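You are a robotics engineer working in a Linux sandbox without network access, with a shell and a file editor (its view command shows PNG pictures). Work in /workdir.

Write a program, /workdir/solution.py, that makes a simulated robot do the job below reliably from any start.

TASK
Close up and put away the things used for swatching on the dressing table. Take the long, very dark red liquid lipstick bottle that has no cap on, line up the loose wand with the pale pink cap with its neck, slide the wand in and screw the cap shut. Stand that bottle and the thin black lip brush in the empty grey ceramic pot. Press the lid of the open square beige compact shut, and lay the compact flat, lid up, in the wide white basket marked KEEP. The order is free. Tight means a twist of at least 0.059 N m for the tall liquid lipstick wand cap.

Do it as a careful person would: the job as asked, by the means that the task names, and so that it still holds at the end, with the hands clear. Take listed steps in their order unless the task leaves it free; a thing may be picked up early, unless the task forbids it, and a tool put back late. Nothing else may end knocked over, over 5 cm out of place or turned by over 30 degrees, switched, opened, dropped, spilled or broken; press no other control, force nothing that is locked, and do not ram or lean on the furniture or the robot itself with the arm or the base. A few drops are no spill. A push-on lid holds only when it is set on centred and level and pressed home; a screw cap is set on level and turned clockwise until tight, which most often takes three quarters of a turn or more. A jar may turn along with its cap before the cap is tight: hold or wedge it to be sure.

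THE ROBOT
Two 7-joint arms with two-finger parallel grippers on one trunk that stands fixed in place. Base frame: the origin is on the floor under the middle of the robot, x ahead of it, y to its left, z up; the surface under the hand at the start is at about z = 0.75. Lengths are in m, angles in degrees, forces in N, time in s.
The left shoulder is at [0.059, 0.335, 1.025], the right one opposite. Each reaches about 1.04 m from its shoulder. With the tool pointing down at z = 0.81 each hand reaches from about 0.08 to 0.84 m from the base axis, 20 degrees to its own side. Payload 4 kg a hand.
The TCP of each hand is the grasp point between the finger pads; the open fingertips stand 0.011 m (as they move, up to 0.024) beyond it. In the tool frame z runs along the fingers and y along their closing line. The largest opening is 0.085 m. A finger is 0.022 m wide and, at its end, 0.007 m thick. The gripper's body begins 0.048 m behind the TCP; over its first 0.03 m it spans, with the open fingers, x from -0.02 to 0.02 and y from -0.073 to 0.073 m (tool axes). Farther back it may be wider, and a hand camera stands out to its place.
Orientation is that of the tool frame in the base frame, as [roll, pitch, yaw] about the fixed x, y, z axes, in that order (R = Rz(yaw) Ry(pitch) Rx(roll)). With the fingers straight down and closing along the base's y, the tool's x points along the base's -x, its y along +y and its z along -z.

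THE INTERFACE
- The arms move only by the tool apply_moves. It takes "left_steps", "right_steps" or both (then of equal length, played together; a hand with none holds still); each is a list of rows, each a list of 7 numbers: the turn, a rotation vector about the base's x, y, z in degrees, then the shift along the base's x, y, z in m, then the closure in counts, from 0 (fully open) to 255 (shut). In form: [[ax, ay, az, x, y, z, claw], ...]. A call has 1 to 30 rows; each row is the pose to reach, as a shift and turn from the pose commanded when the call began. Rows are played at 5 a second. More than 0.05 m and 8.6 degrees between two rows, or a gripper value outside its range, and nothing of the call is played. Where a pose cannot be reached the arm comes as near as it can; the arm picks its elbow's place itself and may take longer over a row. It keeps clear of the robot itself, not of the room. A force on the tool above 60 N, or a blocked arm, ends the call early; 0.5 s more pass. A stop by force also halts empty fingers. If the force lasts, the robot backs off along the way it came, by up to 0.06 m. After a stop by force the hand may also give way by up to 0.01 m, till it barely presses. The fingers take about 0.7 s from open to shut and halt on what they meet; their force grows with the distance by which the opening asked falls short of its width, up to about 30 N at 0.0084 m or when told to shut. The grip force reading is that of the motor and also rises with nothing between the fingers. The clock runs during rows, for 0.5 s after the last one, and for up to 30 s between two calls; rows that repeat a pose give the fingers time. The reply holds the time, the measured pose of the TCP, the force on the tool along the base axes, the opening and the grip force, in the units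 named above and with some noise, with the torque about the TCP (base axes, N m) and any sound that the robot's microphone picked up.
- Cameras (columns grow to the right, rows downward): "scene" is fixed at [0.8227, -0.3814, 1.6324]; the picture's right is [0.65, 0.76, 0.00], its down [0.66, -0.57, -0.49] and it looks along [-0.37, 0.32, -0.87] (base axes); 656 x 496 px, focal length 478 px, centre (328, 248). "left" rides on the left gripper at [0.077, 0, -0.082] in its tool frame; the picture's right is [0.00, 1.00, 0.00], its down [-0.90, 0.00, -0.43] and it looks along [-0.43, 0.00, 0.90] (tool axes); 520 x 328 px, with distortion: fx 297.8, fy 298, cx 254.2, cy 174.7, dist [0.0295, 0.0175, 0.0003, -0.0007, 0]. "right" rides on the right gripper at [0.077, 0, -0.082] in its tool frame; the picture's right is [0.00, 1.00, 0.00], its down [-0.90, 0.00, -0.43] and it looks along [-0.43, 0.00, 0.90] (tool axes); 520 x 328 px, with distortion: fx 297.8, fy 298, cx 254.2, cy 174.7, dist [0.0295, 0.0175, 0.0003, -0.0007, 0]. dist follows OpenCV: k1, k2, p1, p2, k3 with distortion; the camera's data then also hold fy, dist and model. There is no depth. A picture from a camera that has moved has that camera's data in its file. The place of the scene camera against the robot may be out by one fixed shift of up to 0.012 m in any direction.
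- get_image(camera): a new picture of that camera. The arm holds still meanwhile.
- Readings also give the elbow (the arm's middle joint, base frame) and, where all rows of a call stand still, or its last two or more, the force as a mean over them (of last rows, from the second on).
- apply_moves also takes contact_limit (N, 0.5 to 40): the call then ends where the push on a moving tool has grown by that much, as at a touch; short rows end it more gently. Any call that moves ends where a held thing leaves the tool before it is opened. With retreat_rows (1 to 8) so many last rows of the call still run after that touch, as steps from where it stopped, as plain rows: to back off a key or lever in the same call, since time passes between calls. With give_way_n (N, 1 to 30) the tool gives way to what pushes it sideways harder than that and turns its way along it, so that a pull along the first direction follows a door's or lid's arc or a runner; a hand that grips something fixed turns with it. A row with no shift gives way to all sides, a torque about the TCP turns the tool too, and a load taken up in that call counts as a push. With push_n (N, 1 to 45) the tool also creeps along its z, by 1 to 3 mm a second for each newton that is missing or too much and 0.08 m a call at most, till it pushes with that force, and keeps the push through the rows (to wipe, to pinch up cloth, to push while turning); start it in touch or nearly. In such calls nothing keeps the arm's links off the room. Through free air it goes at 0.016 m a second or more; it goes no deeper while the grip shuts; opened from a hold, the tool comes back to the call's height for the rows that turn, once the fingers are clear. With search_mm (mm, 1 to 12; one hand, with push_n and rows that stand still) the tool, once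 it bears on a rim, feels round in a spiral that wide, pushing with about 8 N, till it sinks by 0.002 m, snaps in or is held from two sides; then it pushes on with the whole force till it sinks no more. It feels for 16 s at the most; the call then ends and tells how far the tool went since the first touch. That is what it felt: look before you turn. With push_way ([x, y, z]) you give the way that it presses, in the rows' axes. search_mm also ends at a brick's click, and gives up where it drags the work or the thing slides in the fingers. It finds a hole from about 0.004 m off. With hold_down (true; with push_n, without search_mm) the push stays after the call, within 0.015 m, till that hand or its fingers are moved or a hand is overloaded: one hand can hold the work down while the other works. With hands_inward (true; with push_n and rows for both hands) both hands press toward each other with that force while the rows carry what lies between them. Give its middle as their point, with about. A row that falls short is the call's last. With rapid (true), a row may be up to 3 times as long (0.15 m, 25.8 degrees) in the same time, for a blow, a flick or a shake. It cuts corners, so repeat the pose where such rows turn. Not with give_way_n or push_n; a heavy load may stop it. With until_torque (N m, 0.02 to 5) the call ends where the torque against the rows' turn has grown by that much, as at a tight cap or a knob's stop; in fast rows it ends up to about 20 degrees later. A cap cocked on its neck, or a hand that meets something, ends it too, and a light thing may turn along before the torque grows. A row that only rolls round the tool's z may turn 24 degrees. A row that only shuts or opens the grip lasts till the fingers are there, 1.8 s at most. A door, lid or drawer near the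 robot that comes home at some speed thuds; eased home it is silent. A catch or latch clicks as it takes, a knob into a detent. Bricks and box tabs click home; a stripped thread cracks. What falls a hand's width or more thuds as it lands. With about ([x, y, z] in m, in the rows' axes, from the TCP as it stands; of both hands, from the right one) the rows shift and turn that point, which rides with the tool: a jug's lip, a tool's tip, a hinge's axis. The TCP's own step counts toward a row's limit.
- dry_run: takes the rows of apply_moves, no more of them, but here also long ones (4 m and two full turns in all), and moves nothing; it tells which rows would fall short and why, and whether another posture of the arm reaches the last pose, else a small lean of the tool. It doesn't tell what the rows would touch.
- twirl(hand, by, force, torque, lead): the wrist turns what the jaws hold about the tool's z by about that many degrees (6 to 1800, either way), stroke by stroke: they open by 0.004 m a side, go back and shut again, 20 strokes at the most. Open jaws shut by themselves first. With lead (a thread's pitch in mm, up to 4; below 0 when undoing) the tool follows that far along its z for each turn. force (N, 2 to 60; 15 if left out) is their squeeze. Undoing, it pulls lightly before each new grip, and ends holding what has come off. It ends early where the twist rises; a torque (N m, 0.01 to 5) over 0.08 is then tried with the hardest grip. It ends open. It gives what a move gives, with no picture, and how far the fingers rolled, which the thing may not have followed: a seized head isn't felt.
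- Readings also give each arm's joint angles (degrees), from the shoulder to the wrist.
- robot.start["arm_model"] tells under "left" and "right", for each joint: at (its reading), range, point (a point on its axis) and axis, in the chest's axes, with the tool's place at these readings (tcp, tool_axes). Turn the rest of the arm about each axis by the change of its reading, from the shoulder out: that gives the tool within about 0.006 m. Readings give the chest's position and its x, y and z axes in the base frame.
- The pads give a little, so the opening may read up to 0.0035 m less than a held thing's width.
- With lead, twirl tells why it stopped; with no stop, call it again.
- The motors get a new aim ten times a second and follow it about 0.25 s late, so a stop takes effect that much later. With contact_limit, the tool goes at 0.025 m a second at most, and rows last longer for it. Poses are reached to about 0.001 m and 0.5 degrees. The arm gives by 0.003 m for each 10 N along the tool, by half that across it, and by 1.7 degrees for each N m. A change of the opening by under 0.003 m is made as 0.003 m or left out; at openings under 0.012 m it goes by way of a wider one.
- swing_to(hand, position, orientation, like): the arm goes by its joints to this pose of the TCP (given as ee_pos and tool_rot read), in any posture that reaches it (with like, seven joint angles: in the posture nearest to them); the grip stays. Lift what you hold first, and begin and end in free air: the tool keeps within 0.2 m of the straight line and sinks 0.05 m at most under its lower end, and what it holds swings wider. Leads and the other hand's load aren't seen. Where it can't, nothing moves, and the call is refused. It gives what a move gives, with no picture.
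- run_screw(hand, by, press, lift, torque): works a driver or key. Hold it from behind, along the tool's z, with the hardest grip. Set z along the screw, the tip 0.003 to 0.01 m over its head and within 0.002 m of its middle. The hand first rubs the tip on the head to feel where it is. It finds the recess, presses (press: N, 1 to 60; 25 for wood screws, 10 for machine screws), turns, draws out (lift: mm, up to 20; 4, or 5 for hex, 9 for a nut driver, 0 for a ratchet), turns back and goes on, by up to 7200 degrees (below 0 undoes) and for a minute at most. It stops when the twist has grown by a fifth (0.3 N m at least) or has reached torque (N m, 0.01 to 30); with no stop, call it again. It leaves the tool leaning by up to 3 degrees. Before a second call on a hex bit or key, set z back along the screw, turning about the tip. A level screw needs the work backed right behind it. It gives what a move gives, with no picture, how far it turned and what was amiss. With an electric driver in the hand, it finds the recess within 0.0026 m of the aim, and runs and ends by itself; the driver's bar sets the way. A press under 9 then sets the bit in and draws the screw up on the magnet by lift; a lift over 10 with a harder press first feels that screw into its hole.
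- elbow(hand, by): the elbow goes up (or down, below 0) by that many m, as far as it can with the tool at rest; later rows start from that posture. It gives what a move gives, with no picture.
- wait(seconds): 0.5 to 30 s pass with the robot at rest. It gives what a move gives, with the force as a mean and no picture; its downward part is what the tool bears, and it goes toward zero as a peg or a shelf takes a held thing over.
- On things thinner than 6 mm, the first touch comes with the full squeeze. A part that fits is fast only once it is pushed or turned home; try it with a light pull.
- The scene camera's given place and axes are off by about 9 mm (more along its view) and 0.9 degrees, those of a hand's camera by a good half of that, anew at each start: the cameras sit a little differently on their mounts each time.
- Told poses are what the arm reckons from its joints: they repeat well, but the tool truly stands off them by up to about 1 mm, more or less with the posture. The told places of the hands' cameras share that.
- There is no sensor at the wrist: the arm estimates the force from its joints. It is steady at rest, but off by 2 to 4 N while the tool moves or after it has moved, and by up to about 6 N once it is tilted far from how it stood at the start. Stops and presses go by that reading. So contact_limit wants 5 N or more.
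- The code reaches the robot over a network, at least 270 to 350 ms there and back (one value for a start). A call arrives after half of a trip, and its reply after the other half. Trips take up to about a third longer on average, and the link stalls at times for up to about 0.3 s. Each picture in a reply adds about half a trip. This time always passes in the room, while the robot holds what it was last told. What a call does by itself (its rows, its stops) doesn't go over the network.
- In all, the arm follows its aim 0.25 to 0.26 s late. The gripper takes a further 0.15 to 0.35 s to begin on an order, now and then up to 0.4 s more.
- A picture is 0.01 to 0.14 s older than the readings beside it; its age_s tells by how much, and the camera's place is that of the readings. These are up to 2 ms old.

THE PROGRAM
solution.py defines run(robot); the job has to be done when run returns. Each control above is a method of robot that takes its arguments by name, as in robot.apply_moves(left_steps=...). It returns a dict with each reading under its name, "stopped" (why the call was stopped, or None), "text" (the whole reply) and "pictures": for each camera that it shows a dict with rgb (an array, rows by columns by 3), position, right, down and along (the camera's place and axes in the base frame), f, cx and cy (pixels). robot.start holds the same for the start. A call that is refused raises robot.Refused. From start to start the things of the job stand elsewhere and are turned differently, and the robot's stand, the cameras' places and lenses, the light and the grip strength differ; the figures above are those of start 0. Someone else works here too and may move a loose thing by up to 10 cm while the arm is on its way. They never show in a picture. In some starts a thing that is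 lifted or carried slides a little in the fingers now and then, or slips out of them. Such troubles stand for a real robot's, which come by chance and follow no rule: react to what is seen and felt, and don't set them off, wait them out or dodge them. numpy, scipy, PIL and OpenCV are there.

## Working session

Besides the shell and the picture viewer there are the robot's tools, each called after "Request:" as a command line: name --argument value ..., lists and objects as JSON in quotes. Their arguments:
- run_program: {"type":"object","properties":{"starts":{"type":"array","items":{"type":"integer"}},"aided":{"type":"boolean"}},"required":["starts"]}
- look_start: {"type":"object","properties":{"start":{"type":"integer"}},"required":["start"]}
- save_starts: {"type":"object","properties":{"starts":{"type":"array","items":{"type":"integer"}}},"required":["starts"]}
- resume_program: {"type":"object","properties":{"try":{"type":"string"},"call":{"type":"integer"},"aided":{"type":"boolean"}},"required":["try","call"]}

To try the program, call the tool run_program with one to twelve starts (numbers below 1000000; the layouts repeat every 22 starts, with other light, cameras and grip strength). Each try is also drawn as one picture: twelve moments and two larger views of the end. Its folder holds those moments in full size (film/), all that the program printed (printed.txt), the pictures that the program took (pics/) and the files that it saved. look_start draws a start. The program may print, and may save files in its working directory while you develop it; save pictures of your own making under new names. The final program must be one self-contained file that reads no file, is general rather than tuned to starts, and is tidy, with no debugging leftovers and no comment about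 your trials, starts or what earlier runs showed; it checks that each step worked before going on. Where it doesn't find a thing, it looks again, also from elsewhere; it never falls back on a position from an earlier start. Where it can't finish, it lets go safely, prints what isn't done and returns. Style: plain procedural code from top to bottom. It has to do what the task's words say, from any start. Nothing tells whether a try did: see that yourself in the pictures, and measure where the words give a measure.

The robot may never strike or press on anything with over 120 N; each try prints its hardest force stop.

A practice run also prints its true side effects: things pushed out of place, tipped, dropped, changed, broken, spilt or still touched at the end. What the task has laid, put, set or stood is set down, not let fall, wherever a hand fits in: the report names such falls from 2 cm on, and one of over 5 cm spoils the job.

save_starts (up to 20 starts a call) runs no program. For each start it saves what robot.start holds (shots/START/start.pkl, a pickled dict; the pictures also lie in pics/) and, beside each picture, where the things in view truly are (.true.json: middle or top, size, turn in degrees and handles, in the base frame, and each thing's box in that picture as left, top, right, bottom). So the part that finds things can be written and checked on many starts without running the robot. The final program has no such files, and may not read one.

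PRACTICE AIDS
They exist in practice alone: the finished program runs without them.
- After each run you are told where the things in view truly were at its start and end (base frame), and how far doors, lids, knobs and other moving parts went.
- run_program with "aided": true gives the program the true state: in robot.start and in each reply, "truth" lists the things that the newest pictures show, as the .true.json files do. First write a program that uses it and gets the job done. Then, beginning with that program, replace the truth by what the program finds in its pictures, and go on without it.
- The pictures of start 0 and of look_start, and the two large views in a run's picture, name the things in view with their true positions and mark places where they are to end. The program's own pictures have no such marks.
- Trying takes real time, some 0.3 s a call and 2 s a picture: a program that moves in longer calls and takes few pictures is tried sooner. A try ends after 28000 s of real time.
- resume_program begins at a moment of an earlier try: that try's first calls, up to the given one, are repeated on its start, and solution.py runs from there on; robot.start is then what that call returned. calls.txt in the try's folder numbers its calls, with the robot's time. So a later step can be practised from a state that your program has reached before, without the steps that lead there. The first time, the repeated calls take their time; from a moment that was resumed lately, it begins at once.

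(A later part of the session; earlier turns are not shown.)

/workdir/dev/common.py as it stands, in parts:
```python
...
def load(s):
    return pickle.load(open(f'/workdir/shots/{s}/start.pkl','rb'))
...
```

View /workdir/dev/m0.png

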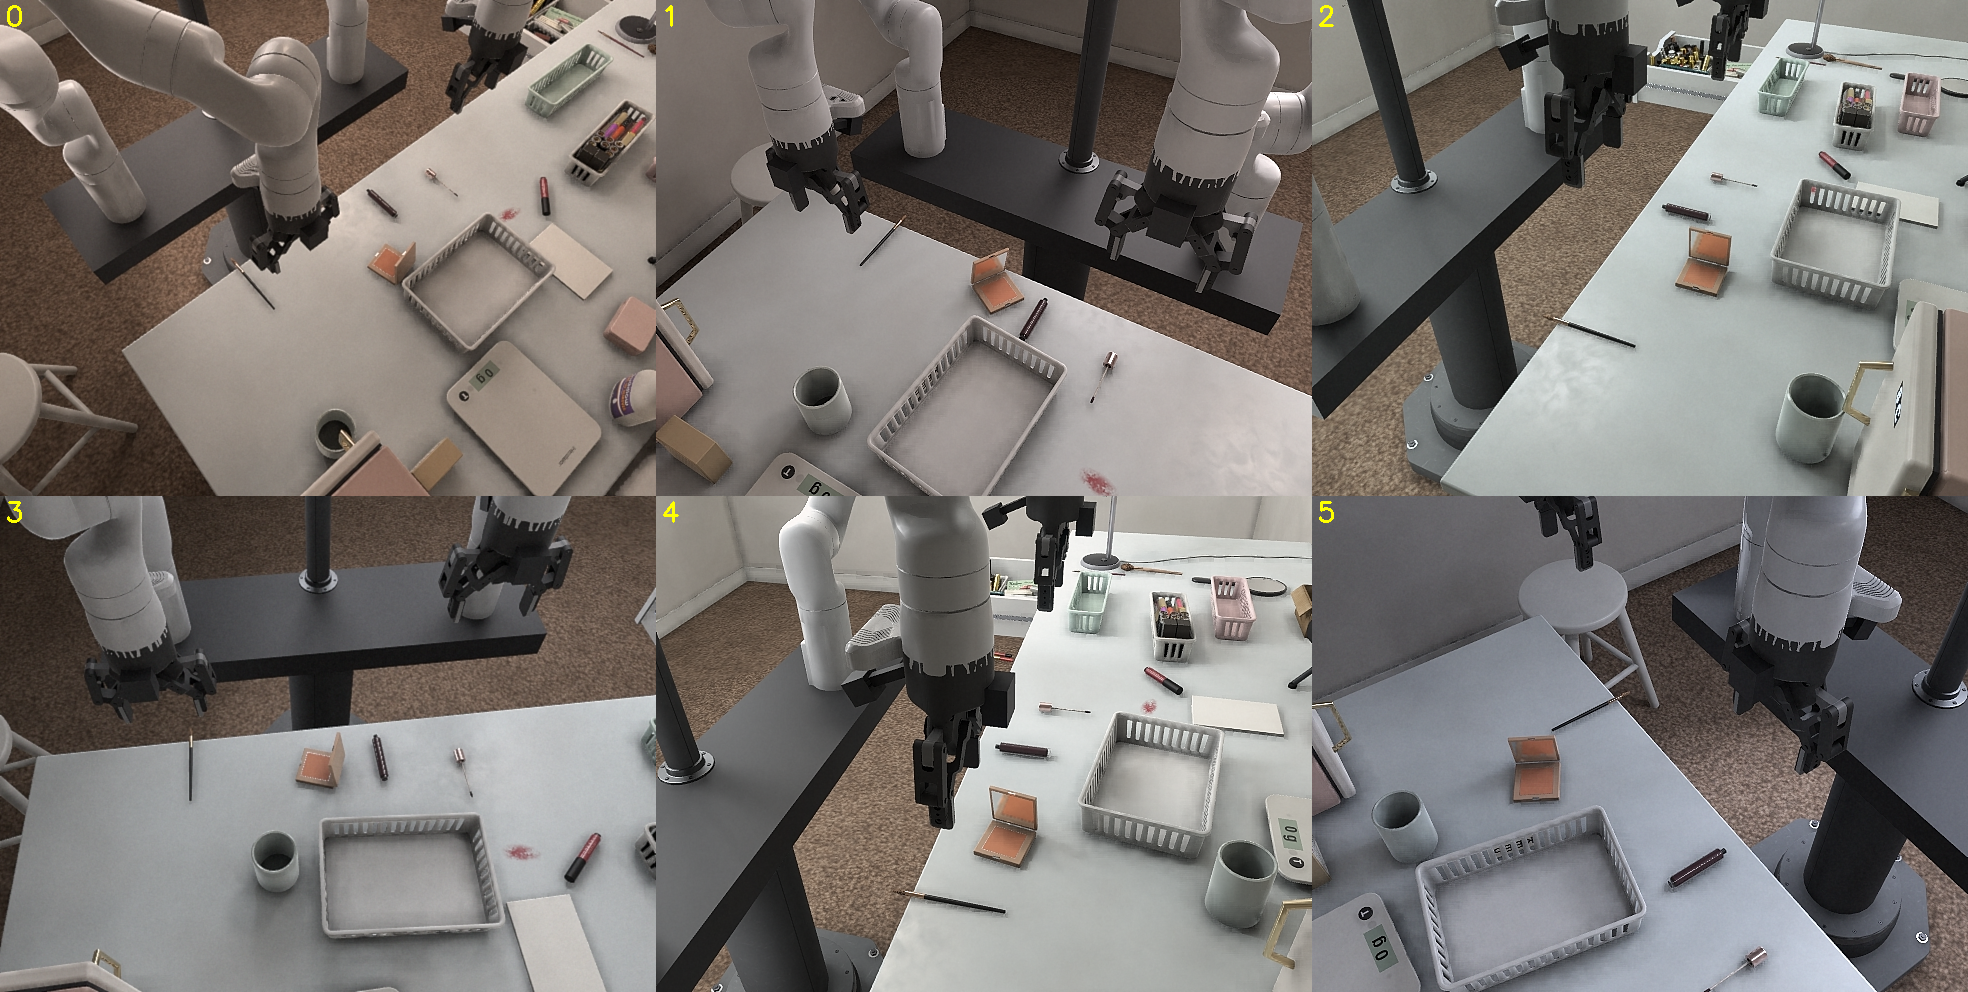

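View /workdir/dev/m1.png

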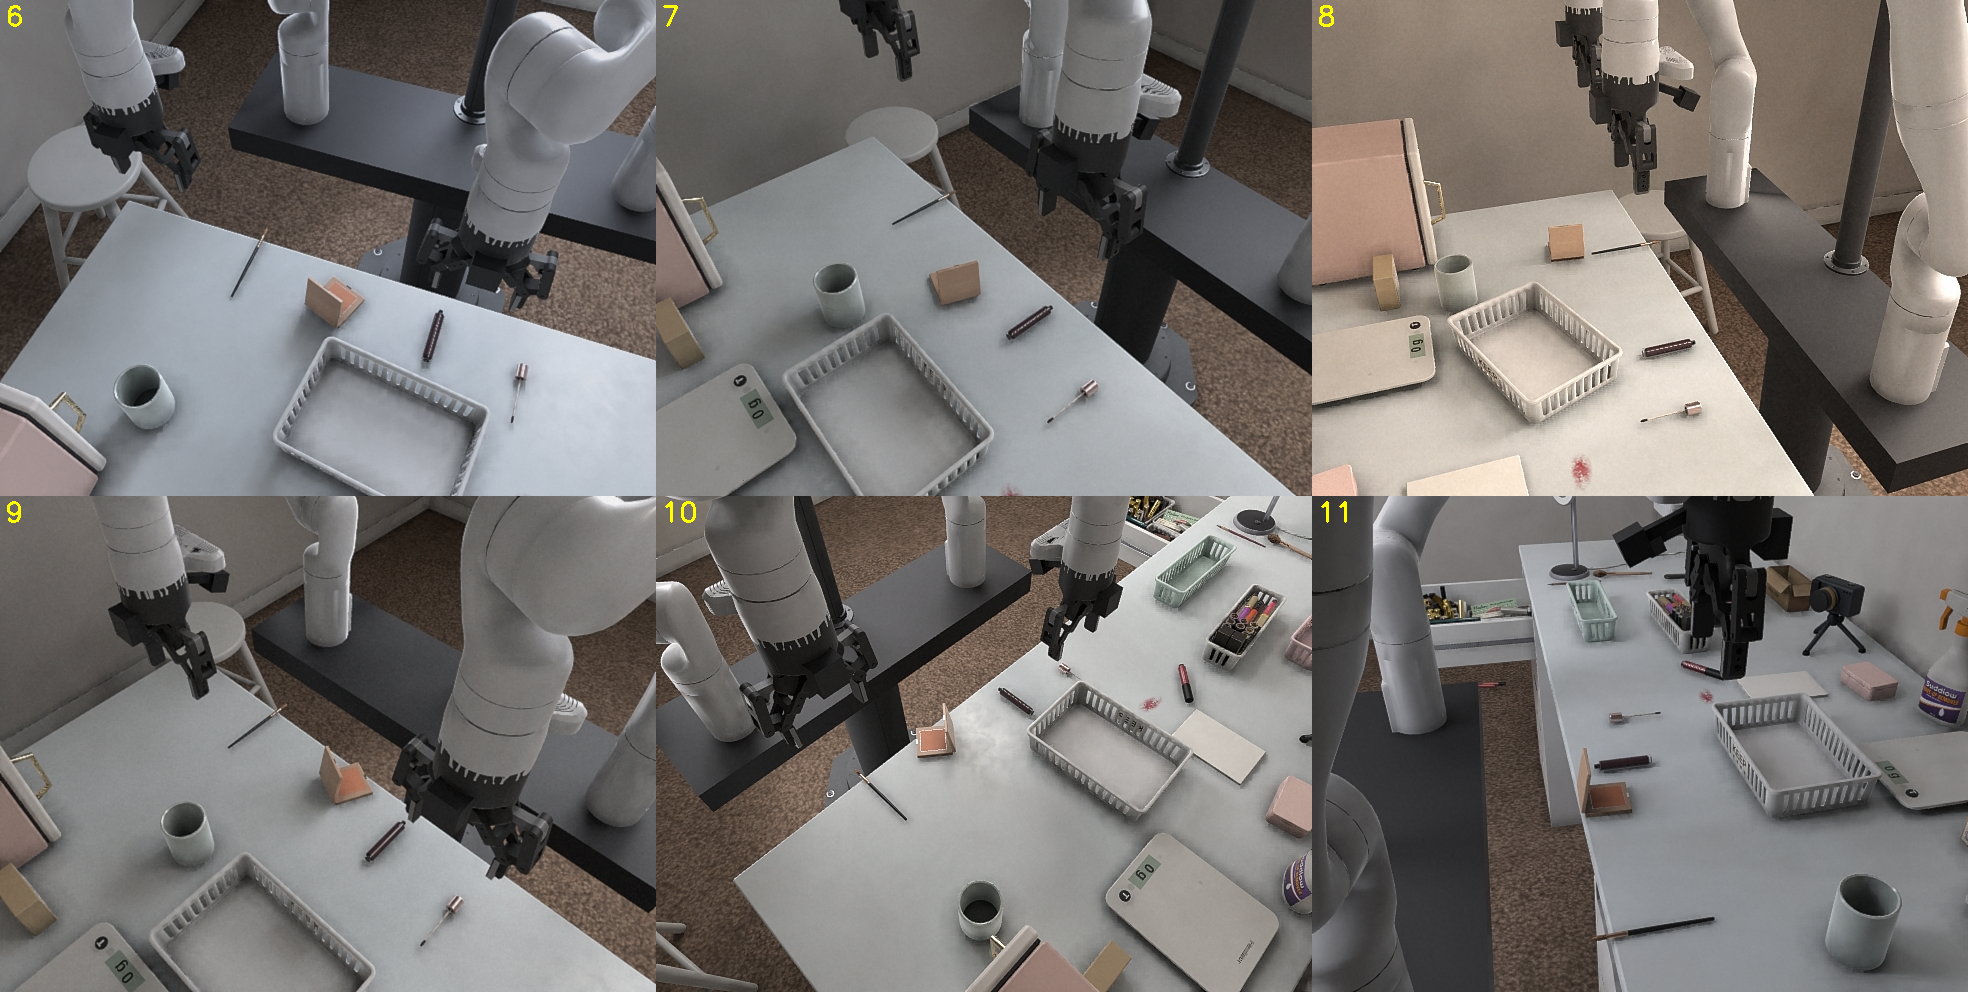

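View /workdir/dev/m2.png

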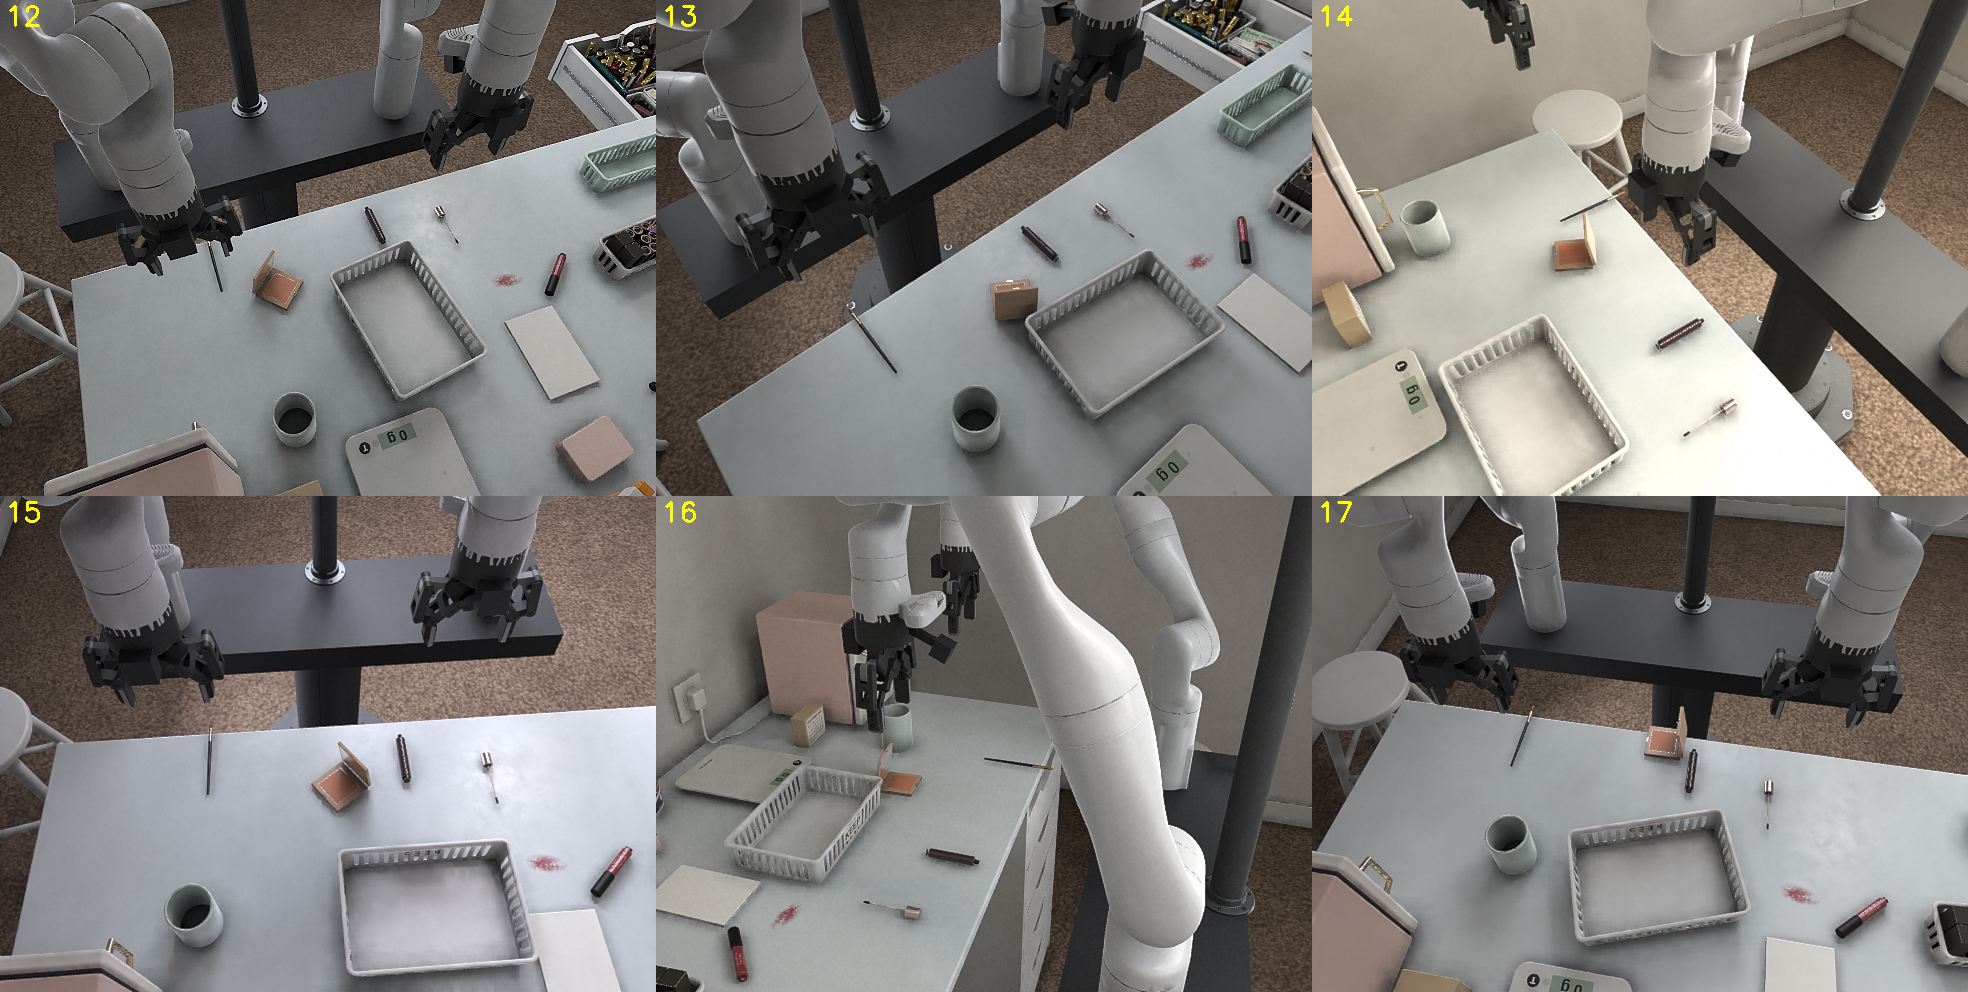

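View /workdir/dev/m3.png

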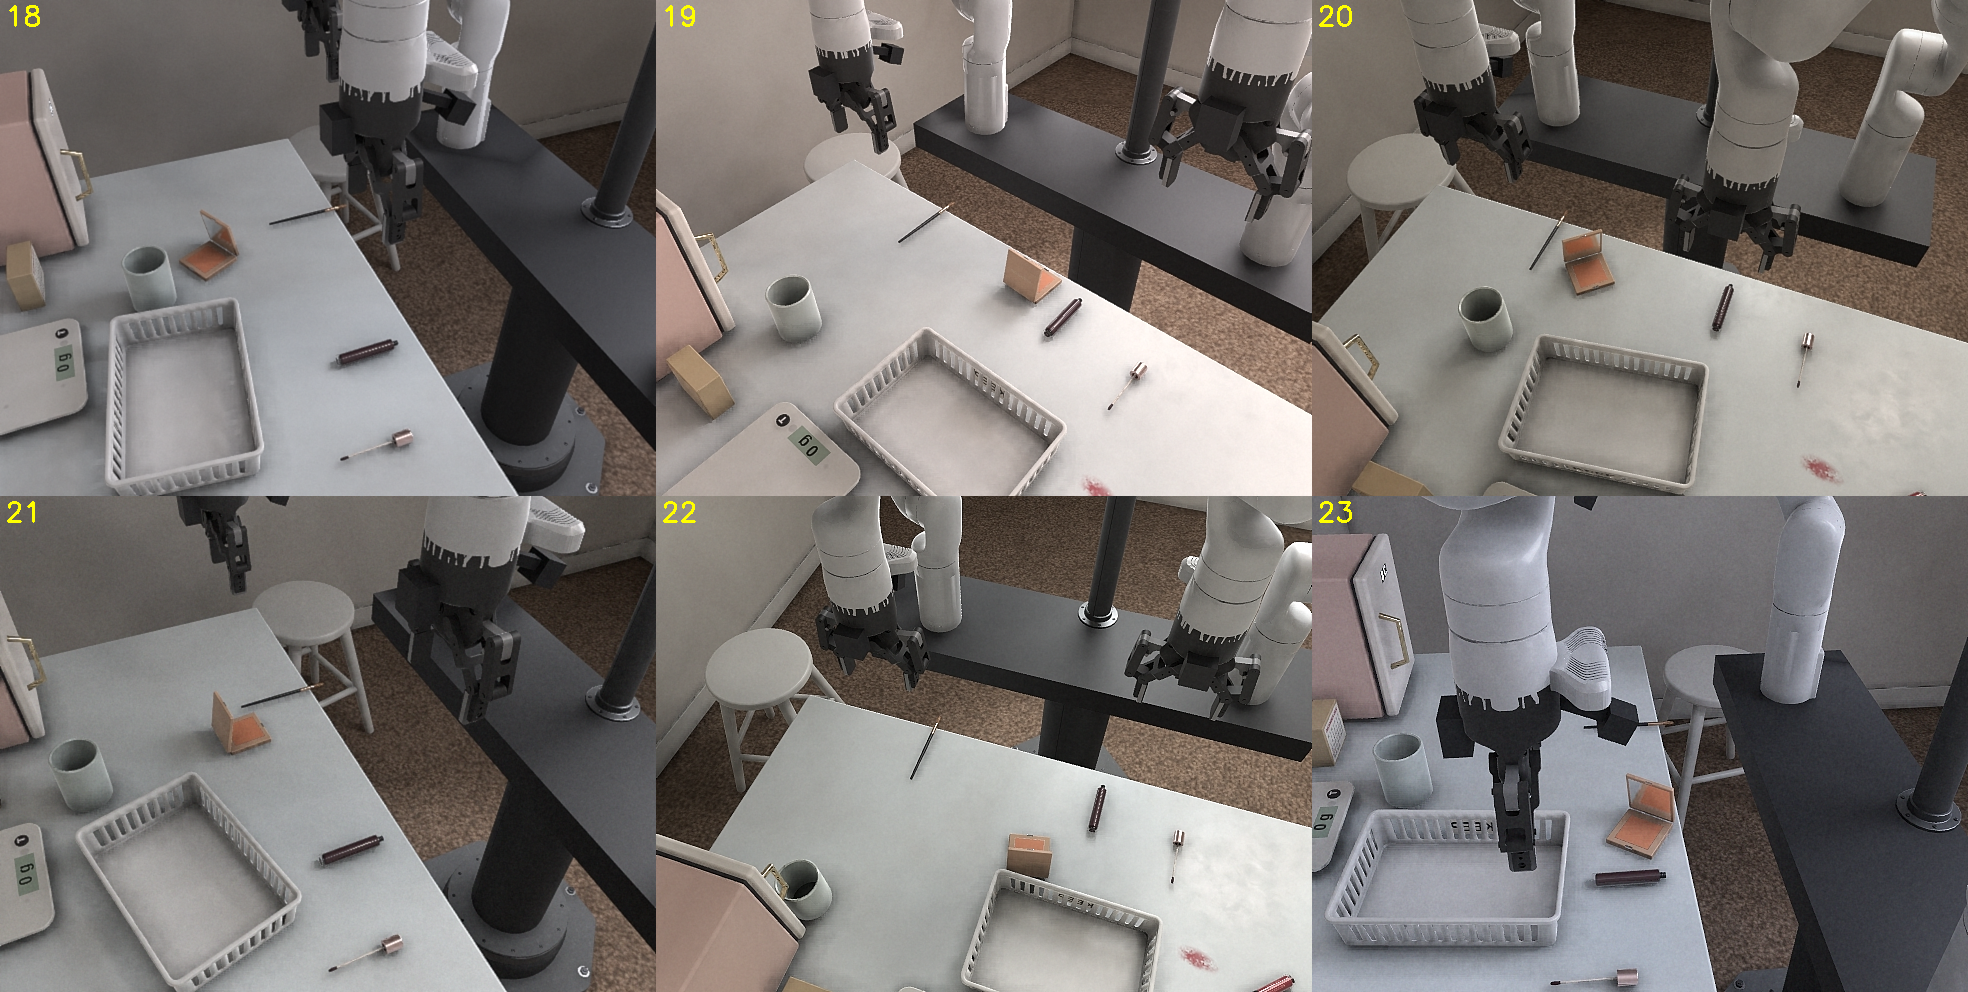

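```bash
cd /workdir; cat > dev/base.py <<'E'
import pickle
import cv2
import numpy as np
from scipy.spatial.transform import Rotation

S = {}
UP = np.array([0, 0, 1.0])

def note(reply):
    S.update({k: v for k, v in reply.items() if k != "pictures"})
    return reply

def pose(hand):
    return np.array(S[hand + "_ee_pos"], float), Rotation.from_euler("xyz", S[hand + "_tool_rot"], degrees=True).as_matrix()

def unit(v):
    v = np.asarray(v, float)
    return v / np.linalg.norm(v)

def frame(z, x):
    z = unit(z); x = unit(np.asarray(x, float) - z * np.dot(x, z))
    return np.column_stack([x, np.cross(z, x), z])

def turn(axis, deg):
    return Rotation.from_rotvec(unit(axis) * np.radians(deg)).as_matrix()

CLAW = {"left": 0, "right": 0}

def rows_to(hand, p, R=None, step=0.04, ang=8.0):
    p0, R0 = pose(hand)
    d = np.asarray(p, float) - p0
    rv = np.zeros(3) if R is None else Rotation.from_matrix(R @ R0.T).as_rotvec(degrees=True)
    n = int(max(1, np.ceil(np.linalg.norm(d) / step), np.ceil(np.linalg.norm(rv) / ang)))
    return [[*map(float, rv * k / n), *map(float, d * k / n), CLAW[hand]] for k in range(1, n + 1)]

def move(robot, hand, p, R=None, step=0.04, **kw):
    r = note(robot.apply_moves(**{hand + "_steps": rows_to(hand, p, R, step)}, **kw))
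    p1, R1 = pose(hand)
    print("move", hand, np.round(p, 4), "err", np.round((p1 - p) * 1000, 1), None if R is None else round(np.degrees(Rotation.from_matrix(R @ R1.T).magnitude()), 2), r["stopped"], "F", S[hand + "_ft_force"], "T", S[hand + "_ft_torque"], "w", S[hand + "_grip_width"], S[hand + "_joint angles"], "t", S["time"])
    return r

def swing(robot, hand, p, R, like=None):
    kw = {} if like is None else {"like": [float(v) for v in like]}
    r = note(robot.swing_to(hand=hand, position=[float(v) for v in p], orientation=[float(v) for v in Rotation.from_matrix(R).as_euler("xyz", degrees=True)], **kw))
    print("swing", hand, np.round(p, 4), S[hand + "_ee_pos"], S[hand + "_joint angles"], r["stopped"], "t", S["time"])
    return r

def grip(robot, hand, c, n=1):
    CLAW[hand] = c
    r = note(robot.apply_moves(**{hand + "_steps": [[0, 0, 0, 0, 0, 0, c]] * n}))
    print("grip", hand, c, S[hand + "_grip_width"], S[hand + "_grip_force"], "F", S[hand + "_ft_force"], "t", S["time"])
    return r

def snap(robot, cam, name):
    r = note(robot.get_image(camera=cam))
    pic = r["pictures"][cam]
    pickle.dump({"pic": pic, "S": dict(S), "cam": cam}, open(name + ".pkl", "wb"))
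    return pic

TR = {}
def truth():
    for t in S.get("truth") or []:
        if "top" not in t:
            TR[t["name"]] = t
    return TR
E
cat > dev/e1.py <<'E'
def run(robot):
    note(robot.start)
    print(type(S["truth"]), str(S["truth"])[:300])
    T = dict(truth())
    D = frame([0,0,-1],[-1,0,0])
    V = turn([0,1,0], 25.4) @ D
    w = np.array(T["tall liquid lipstick wand cap"]["centre"]); b = np.array(T["tall liquid lipstick"]["centre"])
    br = np.array(T["lip brush"]["centre"]); c = np.array(T["blush compact"]["centre"]); pot = np.array(T["brush pot"]["centre"])
    r = move(robot, "left", [0.5, 0.2, 1.1], V); print(r["text"]); print(r.keys(), r["pictures"].keys())
    move(robot, "right", [0.5, -0.2, 1.1], V)
    snap(robot, "left", "sv_l"); snap(robot, "right", "sv_r")
    move(robot, "left", [w[0], w[1], 0.81], V); snap(robot, "left", "wand")
    move(robot, "left", [b[0], b[1], 0.81], V); snap(robot, "left", "bottle")
    move(robot, "right", [br[0], br[1], 0.84], V); snap(robot, "right", "brush")
    move(robot, "right", [br[0]+0.1, br[1], 0.82], V)
    for cl in (0, 60, 120, 160, 200, 230, 255):
        grip(robot, "right", cl); snap(robot, "right", f"f{cl}")
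    grip(robot, "right", 0)
    move(robot, "left", [0.4, 0.35, 1.0], D)
    move(robot, "right", [br[0]+0.1, br[1], 0.92], V)
    move(robot, "right", [c[0], c[1], 0.9], V); snap(robot, "right", "compact")
    move(robot, "right", [pot[0]-0.1, pot[1], 0.93], D); snap(robot, "right", "pot")
    snap(robot, "scene", "scene")
E
cat dev/base.py dev/e1.py > solution.py
```

```text
(no output)
```

Request:
run_program --starts '[0]' --aided true

```text
start 0: the program ran to its end; ended at 41 s after 33 calls; force stops 0; side effects: none; picture: runs/003_start0/film.png
truly, at the start (base frame, m): lip brush middle [0.403, -0.23, 0.753], turned -90.0 degrees; brush pot top [0.732, -0.295, 0.754], turned 94.0 degrees; tall liquid lipstick middle [0.434, 0.1, 0.758], turned -90.0 degrees; blush compact lid middle [0.584, 0.017, 0.793], turned to 80.0 degrees (shut 0.0, open 135.0); blush compact middle [0.553, 0.01, 0.754], turned -78.0 degrees; keep basket top [0.698, 0.1, 0.752], turned -90.0 degrees; tall liquid lipstick wand cap middle [0.485, 0.24, 0.758], turned -90.0 degrees; brush pot middle [0.732, -0.295, 0.792], turned 94.0 degrees; cooler door middle [0.787, -0.365, 0.88], turned to 0.0 degrees (shut 0.0, open 115.0); round liquid lipstick middle [0.645, 0.399, 0.758], turned -139.0 degrees; round liquid lipstick wand cap middle [0.66, 0.382, 0.758], turned -139.0 degrees; keep basket middle [0.698, 0.1, 0.778], turned -90.0 degrees; lipstick carton flap middle [0.659, 0.498, 0.832], turned to -0.0 degrees (shut 0.0, open 170.0); lipstick carton flap middle [0.685, 0.5, 0.832], turned to -0.0 degrees (shut 0.0, open 170.0); lipstick carton middle [0.659, 0.498, 0.792], turned -86.0 degrees; clear-topped lipstick cap middle [0.649, 0.52, 0.803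], turned -86.0 degrees
truly, at the end (base frame, m): brush pot top [0.732, -0.295, 0.754], turned 94.0 degrees; tall liquid lipstick middle [0.428, 0.048, 0.759], turned -158.0 degrees; blush compact lid middle [0.584, 0.017, 0.793], turned to 80.0 degrees (shut 0.0, open 135.0); blush compact middle [0.553, 0.01, 0.754], turned -78.0 degrees; keep basket top [0.698, 0.1, 0.752], turned -90.0 degrees; brush pot middle [0.732, -0.295, 0.792], turned 94.0 degrees; cooler door middle [0.787, -0.365, 0.88], turned to 0.0 degrees (shut 0.0, open 115.0); tall liquid lipstick wand cap middle [0.485, 0.24, 0.758], turned -90.0 degrees; desk calendar middle [0.87, -0.205, 0.785], turned -90.0 degrees; cosmetics cooler middle [0.905, -0.365, 0.875], turned -90.0 degrees; parcel scale tare button middle [0.829, -0.08, 0.769], slid to -0.0 (shut 0.0, open 0.002); lipstick carton flap middle [0.659, 0.498, 0.832], turned to -0.0 degrees (shut 0.0, open 170.0); round liquid lipstick middle [0.645, 0.399, 0.758], turned -139.0 degrees; lipstick carton flap middle [0.685, 0.5, 0.832], turned to -0.0 degrees (shut 0.0, open 170.0); lipstick carton middle [0.659, 0.498, 0.792], turned -86.0 degrees; round liquid lipstick wand cap middle [0.66, 0.382, 0.758], turned -139.0 degrees
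truly, parts that move: blush compact lid turns from 0 (shut) to 135 (open) degrees: 80 at the start, 80 to 80 on the way, 80 at the end; cooler door turns from 0 (shut) to 115 (open) degrees: 0 at the start, 0 to 0 on the way, 0 at the end; lipstick carton flap turns from 0 (shut) to 170 (open) degrees: -0 at the start, -0 to -0 on the way, -0 at the end; lipstick carton flap turns from 0 (shut) to 170 (open) degrees: -0 at the start, -0 to -0 on the way, -0 at the end; parcel scale tare button slides from 0 (shut) to 2 (open) mm: -0 at the start, -0 to -0 on the way, -0 at the end; lipstick carton flap turns from 0 (shut) to 170 (open) degrees: -0 at the start, -0 to -0 on the way, -0 at the end; lipstick twist barrel turns from 0 (shut) to 360 (open) degrees: -0 at the start, -0 to -0 on the way, -0 at the end
t position: [-0.0001, 0.0001, 1.025]
chest axes: [[1.0, 0.0, 0.0], [0.0, 1.0, -0.0001], [0.0, 0.0001, 1.0]]
dict_keys(['stopped', 'text', 'time', 'left_ee_pos', 'left_tool_rot', 'left_ft_force', 'left_ft_torque', 'left_grip_width', 'left_grip_force', 'left_joint angles', 'left_elbow', 'left hand out of reach, approached as far as the arm can', 'right_ee_pos', 'right_tool_rot', 'right_ft_force', 'right_ft_torque', 'right_grip_width', 'right_grip_force', 'right_joint angles', 'right_elbow', "left joints allow a turn about the tool's z of", 'chest position', 'chest axes', 'truth', 'pictures']) dict_keys([])
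move right [ 0.5 -0.2  1.1] err [ 0.8  0.9 -8. ] 1.92 None F [-0.8, 0.0, -2.1] T [0.0, 0.0, -0.06] w 0.0851 [2.9, 41.4, -26.7, 45.7, 7.6, 117.3, 155.2] t 3.7
move left [0.485 0.24  0.81 ] err [-0.2  0.4  0.8] 0.2 None F [0.3, -0.2, 0.5] T [0.08, -0.06, -0.06] w 0.0851 [1.8, 51.6, -13.4, 79.0, 5.2, 75.4, 165.0] t 7.2
move left [0.434 0.1   0.81 ] err [-0.8  0.1 -0.2] 0.34 None F [-0.6, 0.6, 0.9] T [-0.02, -0.11, -0.1] w 0.0851 [15.7, 50.8, -15.8, 81.7, 0.8, 71.1, 151.4] t 9.3
move right [ 0.403 -0.23   0.84 ] err [-0.8  0.4 -0.1] 0.14 None F [-0.4, 0.9, 0.1] T [-0.3, 0.08, 0.16] w 0.0851 [-4.3, 43.1, -25.9, 96.1, 10.1, 68.9, 155.3] t 12.2
move right [ 0.503 -0.23   0.82 ] err [0.9 0.2 0.1] 0.1 None F [-0.8, 0.0, -1.9] T [-0.03, -0.05, 0.15] w 0.0851 [-2.4, 54.8, -24.3, 73.3, 12.7, 80.2, 158.4] t 14.4
grip right 0 0.0851 0.1 F [-1.0, 0.1, -1.7] t 15.4
grip right 60 0.0651 0.1 F [-1.0, 0.0, -1.7] t 17.3
grip right 120 0.0451 0.2 F [-1.1, 0.0, -1.6] t 19.5
grip right 160 0.0325 0.1 F [-1.0, 0.1, -1.6] t 21.4
grip right 200 0.0185 0.1 F [-1.0, 0.0, -1.7] t 23.4
grip right 230 0.0084 0.1 F [-1.1, -0.1, -1.6] t 25.4
grip right 255 0.0 24.5 F [-1.1, 0.0, -1.7] t 27.1
grip right 0 0.0851 0.0 F [-1.1, 0.1, -1.7] t 29.6
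move left [0.4  0.35 1.  ] err [-0.6 -0.4  0.8] 0.46 None F [0.3, -0.2, 0.9] T [0.14, 0.01, -0.07] w 0.0851 [-35.3, 10.4, -37.4, 106.3, 7.3, 65.7, 175.5] t 32.4
move right [ 0.503 -0.23   0.92 ] err [0.8 0.  0.7] 0.1 None F [-0.1, 0.8, -1.1] T [-0.06, 0.12, 0.09] w 0.0851 [-2.3, 47.4, -24.9, 67.7, 9.9, 92.6, 159.1] t 34.0
move right [0.553 0.01  0.9  ] err [-1.1 -0.1 -1.2] 0.1 None F [-0.4, -0.6, -0.8] T [-0.17, -0.11, 0.15] w 0.0851 [25.6, 71.9, -24.2, 16.2, 8.4, 114.4, 144.3] t 36.3
move right [ 0.632 -0.295  0.93 ] err [ 0.  -0.1  0.6] 0.46 None F [-0.8, 1.6, -1.2] T [-0.27, -0.14, 0.07] w 0.0851 [-8.1, 43.1, -23.1, 67.6, 16.3, 72.2, 166.1] t 39.3
```

```bash
cd /workdir; ls runs/003_start0 runs/003_start0/pics | head -70; head -c 2500 runs/003_start0/printed.txt; cat > dev/mont.py <<'E'
import sys,pickle,cv2,numpy as np,glob
def mont(ims,cols,out,sc=1):
    h=max(i.shape[0] for i in ims); w=max(i.shape[1] for i in ims)
    rows=(len(ims)+cols-1)//cols
    M=np.zeros((rows*h,cols*w,3),np.uint8)
    for k,i in enumerate(ims):
        if i.ndim==2: i=np.dstack([i]*3)
        M[k//cols*h:k//cols*h+i.shape[0],k%cols*w:k%cols*w+i.shape[1]]=i
    if sc!=1: M=cv2.resize(M,None,fx=sc,fy=sc,interpolation=cv2.INTER_CUBIC if sc>1 else cv2.INTER_AREA)
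    cv2.imwrite(out,M)
if __name__=='__main__':
    d=sys.argv[1]; cols=int(sys.argv[2]); sc=float(sys.argv[3]); ims=[]
    for n in sys.argv[4:]:
        g=glob.glob(f'{d}/**/{n}.pkl',recursive=True)
        if g: im=pickle.load(open(g[0],'rb'))['pic']['rgb'][:,:,::-1].copy()
        else: im=cv2.imread(sorted(glob.glob(f'{d}/pics/{n}*.png'))[0])
        cv2.putText(im,n,(5,25),0,0.6,(0,255,255),1); ims.append(im)
    mont(ims,cols,'/workdir/dev/m.png',sc)
E
python3 dev/mont.py runs/003_start0 3 1.2 sv_l sv_r wand bottle brush compact pot f120 f255
```

```text
runs/003_start0:
bottle.pkl
brush.pkl
calls.txt
compact.pkl
f0.pkl
f120.pkl
f160.pkl
f200.pkl
f230.pkl
f255.pkl
f60.pkl
film
film.png
pics
pot.pkl
printed.txt
scene.pkl
solution.py
sv_l.pkl
sv_r.pkl
wand.pkl

runs/003_start0/pics:
000_left.json
000_left.png
000_right.json
000_right.png
000_scene.json
000_scene.png
003_left.json
003_left.png
004_right.json
004_right.png
007_left.json
007_left.png
009_left.json
009_left.png
012_right.json
012_right.png
015_right.json
015_right.png
018_right.json
018_right.png
020_right.json
020_right.png
022_right.json
022_right.png
025_right.json
025_right.png
027_right.json
027_right.png
029_right.json
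029_right.png
036_right.json
036_right.png
038_right.json
038_right.png
039_scene.json
039_scene.png
<class 'list'> [{'name': 'lip brush', 'centre': [0.403, -0.23, 0.753], 'size': [0.007, 0.007, 0.148], 'yaw': -90.0, 'tilt': 90, 'foot_top_z': [0.75, 0.757]}, {'name': 'brush pot', 'top': [0.732, -0.295, 0.754], 'size': [0.04, 0.04], 'yaw': 94.0}, {'name': 'tall liquid lipstick', 'centre': [0.434, 0.1, 0.758], 'siz
move left [0.5 0.2 1.1] err [-1.   2.4 -5.7] 1.82 None F [0.4, -0.9, 0.5] T [0.06, -0.05, -0.11] w 0.0851 [8.5, 39.3, -10.4, 46.4, -0.7, 117.3, 161.7] t 1.8
time: 1.8
left_ee_pos: [0.499, 0.2024, 1.0943]
left_tool_rot: [-179.9, -23.6, -179.8]
left_ft_force: [0.4, -0.9, 0.5]
left_ft_torque: [0.06, -0.05, -0.11]
left_grip_width: 0.0851
left_grip_force: 0.1
left_joint angles: [8.5, 39.3, -10.4, 46.4, -0.7, 117.3, 161.7]
left_elbow: [0.3241, 0.2958, 1.351]
left hand out of reach, approached as far as the arm can: row 4 (row 4: joint 6 at its end (1 is at the shoulder); short by 0.006 m and 2.0 degrees)
right_ee_pos: [0.5124, -0.1818, 0.9875]
right_tool_rot: [-180.0, 0.0, 180.0]
right_ft_force: [0.4, 0.1, -0.1]
right_ft_torque: [-0.04, 0.17, 0.11]
right_grip_width: 0.0851
right_grip_force: 0.0
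right_joint angles: [-10.1, 32.9, -46.9, 83.5, 24.4, 74.1, 141.1]
right_elbow: [0.2801, -0.3769, 1.3809]
left joints allow a turn about the tool's z of: [10.0, -340.0]
chest position: [-0.0001, 0.0001, 1.025]
chest axes: [[1.0, 0.0, 0.0], [0.0, 1.0, -0.0001], [0.0, 0.0001, 1.0]]
dict_keys(['stopped', 'text', 'time', 'left_ee_pos', 'left_tool_rot', 'left_ft_force', 'left_ft_torque', 'left_grip_width', 'left_grip_force', 'left_joint angles', 'left_elbow', 'left hand out of reach, approached as far as the arm can', 'right_ee_pos', 'right_tool_rot', 'right_ft_force', 'right_ft_torque', 'right_grip_width', 'right_grip_force', 'right_joint angles', 'right_elbow', "left joints allow a turn about the tool's z of", 'chest position', 'chest axes', 'truth', 'pictures']) dict_keys([])
move right [ 0.5 -0.2  1.1] err [ 0.8  0.9 -8. ] 1.92 None F [-0.8, 0.0, -2.1] T [0.0, 0.0, -0.06] w 0.0851 [2.9, 41.4, -26.7, 45.7, 7.6, 117.3, 155.2] t 3.7
move left [0.485 0.24  0.81 ] err [-0.2  0.4  0.8] 0.2 None F [0.3, -0.2, 0.5] T [0.08, -0.06, -0.06] w 0.0851 [1.8, 51.6, -13.4, 79.0, 5.2, 75.4, 165.0] t 7.2
move left [0.434 0.1   0.81 ] err [-0.8  0.1 -0.2] 0.34 None F [-0.6, 0.6, 0.9] T [-0.02, -0.11, -0.1] w 0.0851 [15.7, 50.8, -15.8, 81.7, 0.8, 71.1, 151.4] t 9.3
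move right [ 0.403 -0.23   0.84 ] err [-0.8  0.4 -0.1] 0.14 None F [-0.4, 0.9, 0.1] T [-0.3, 0.08, 0.16] w 0.0851 [-4.3,
```

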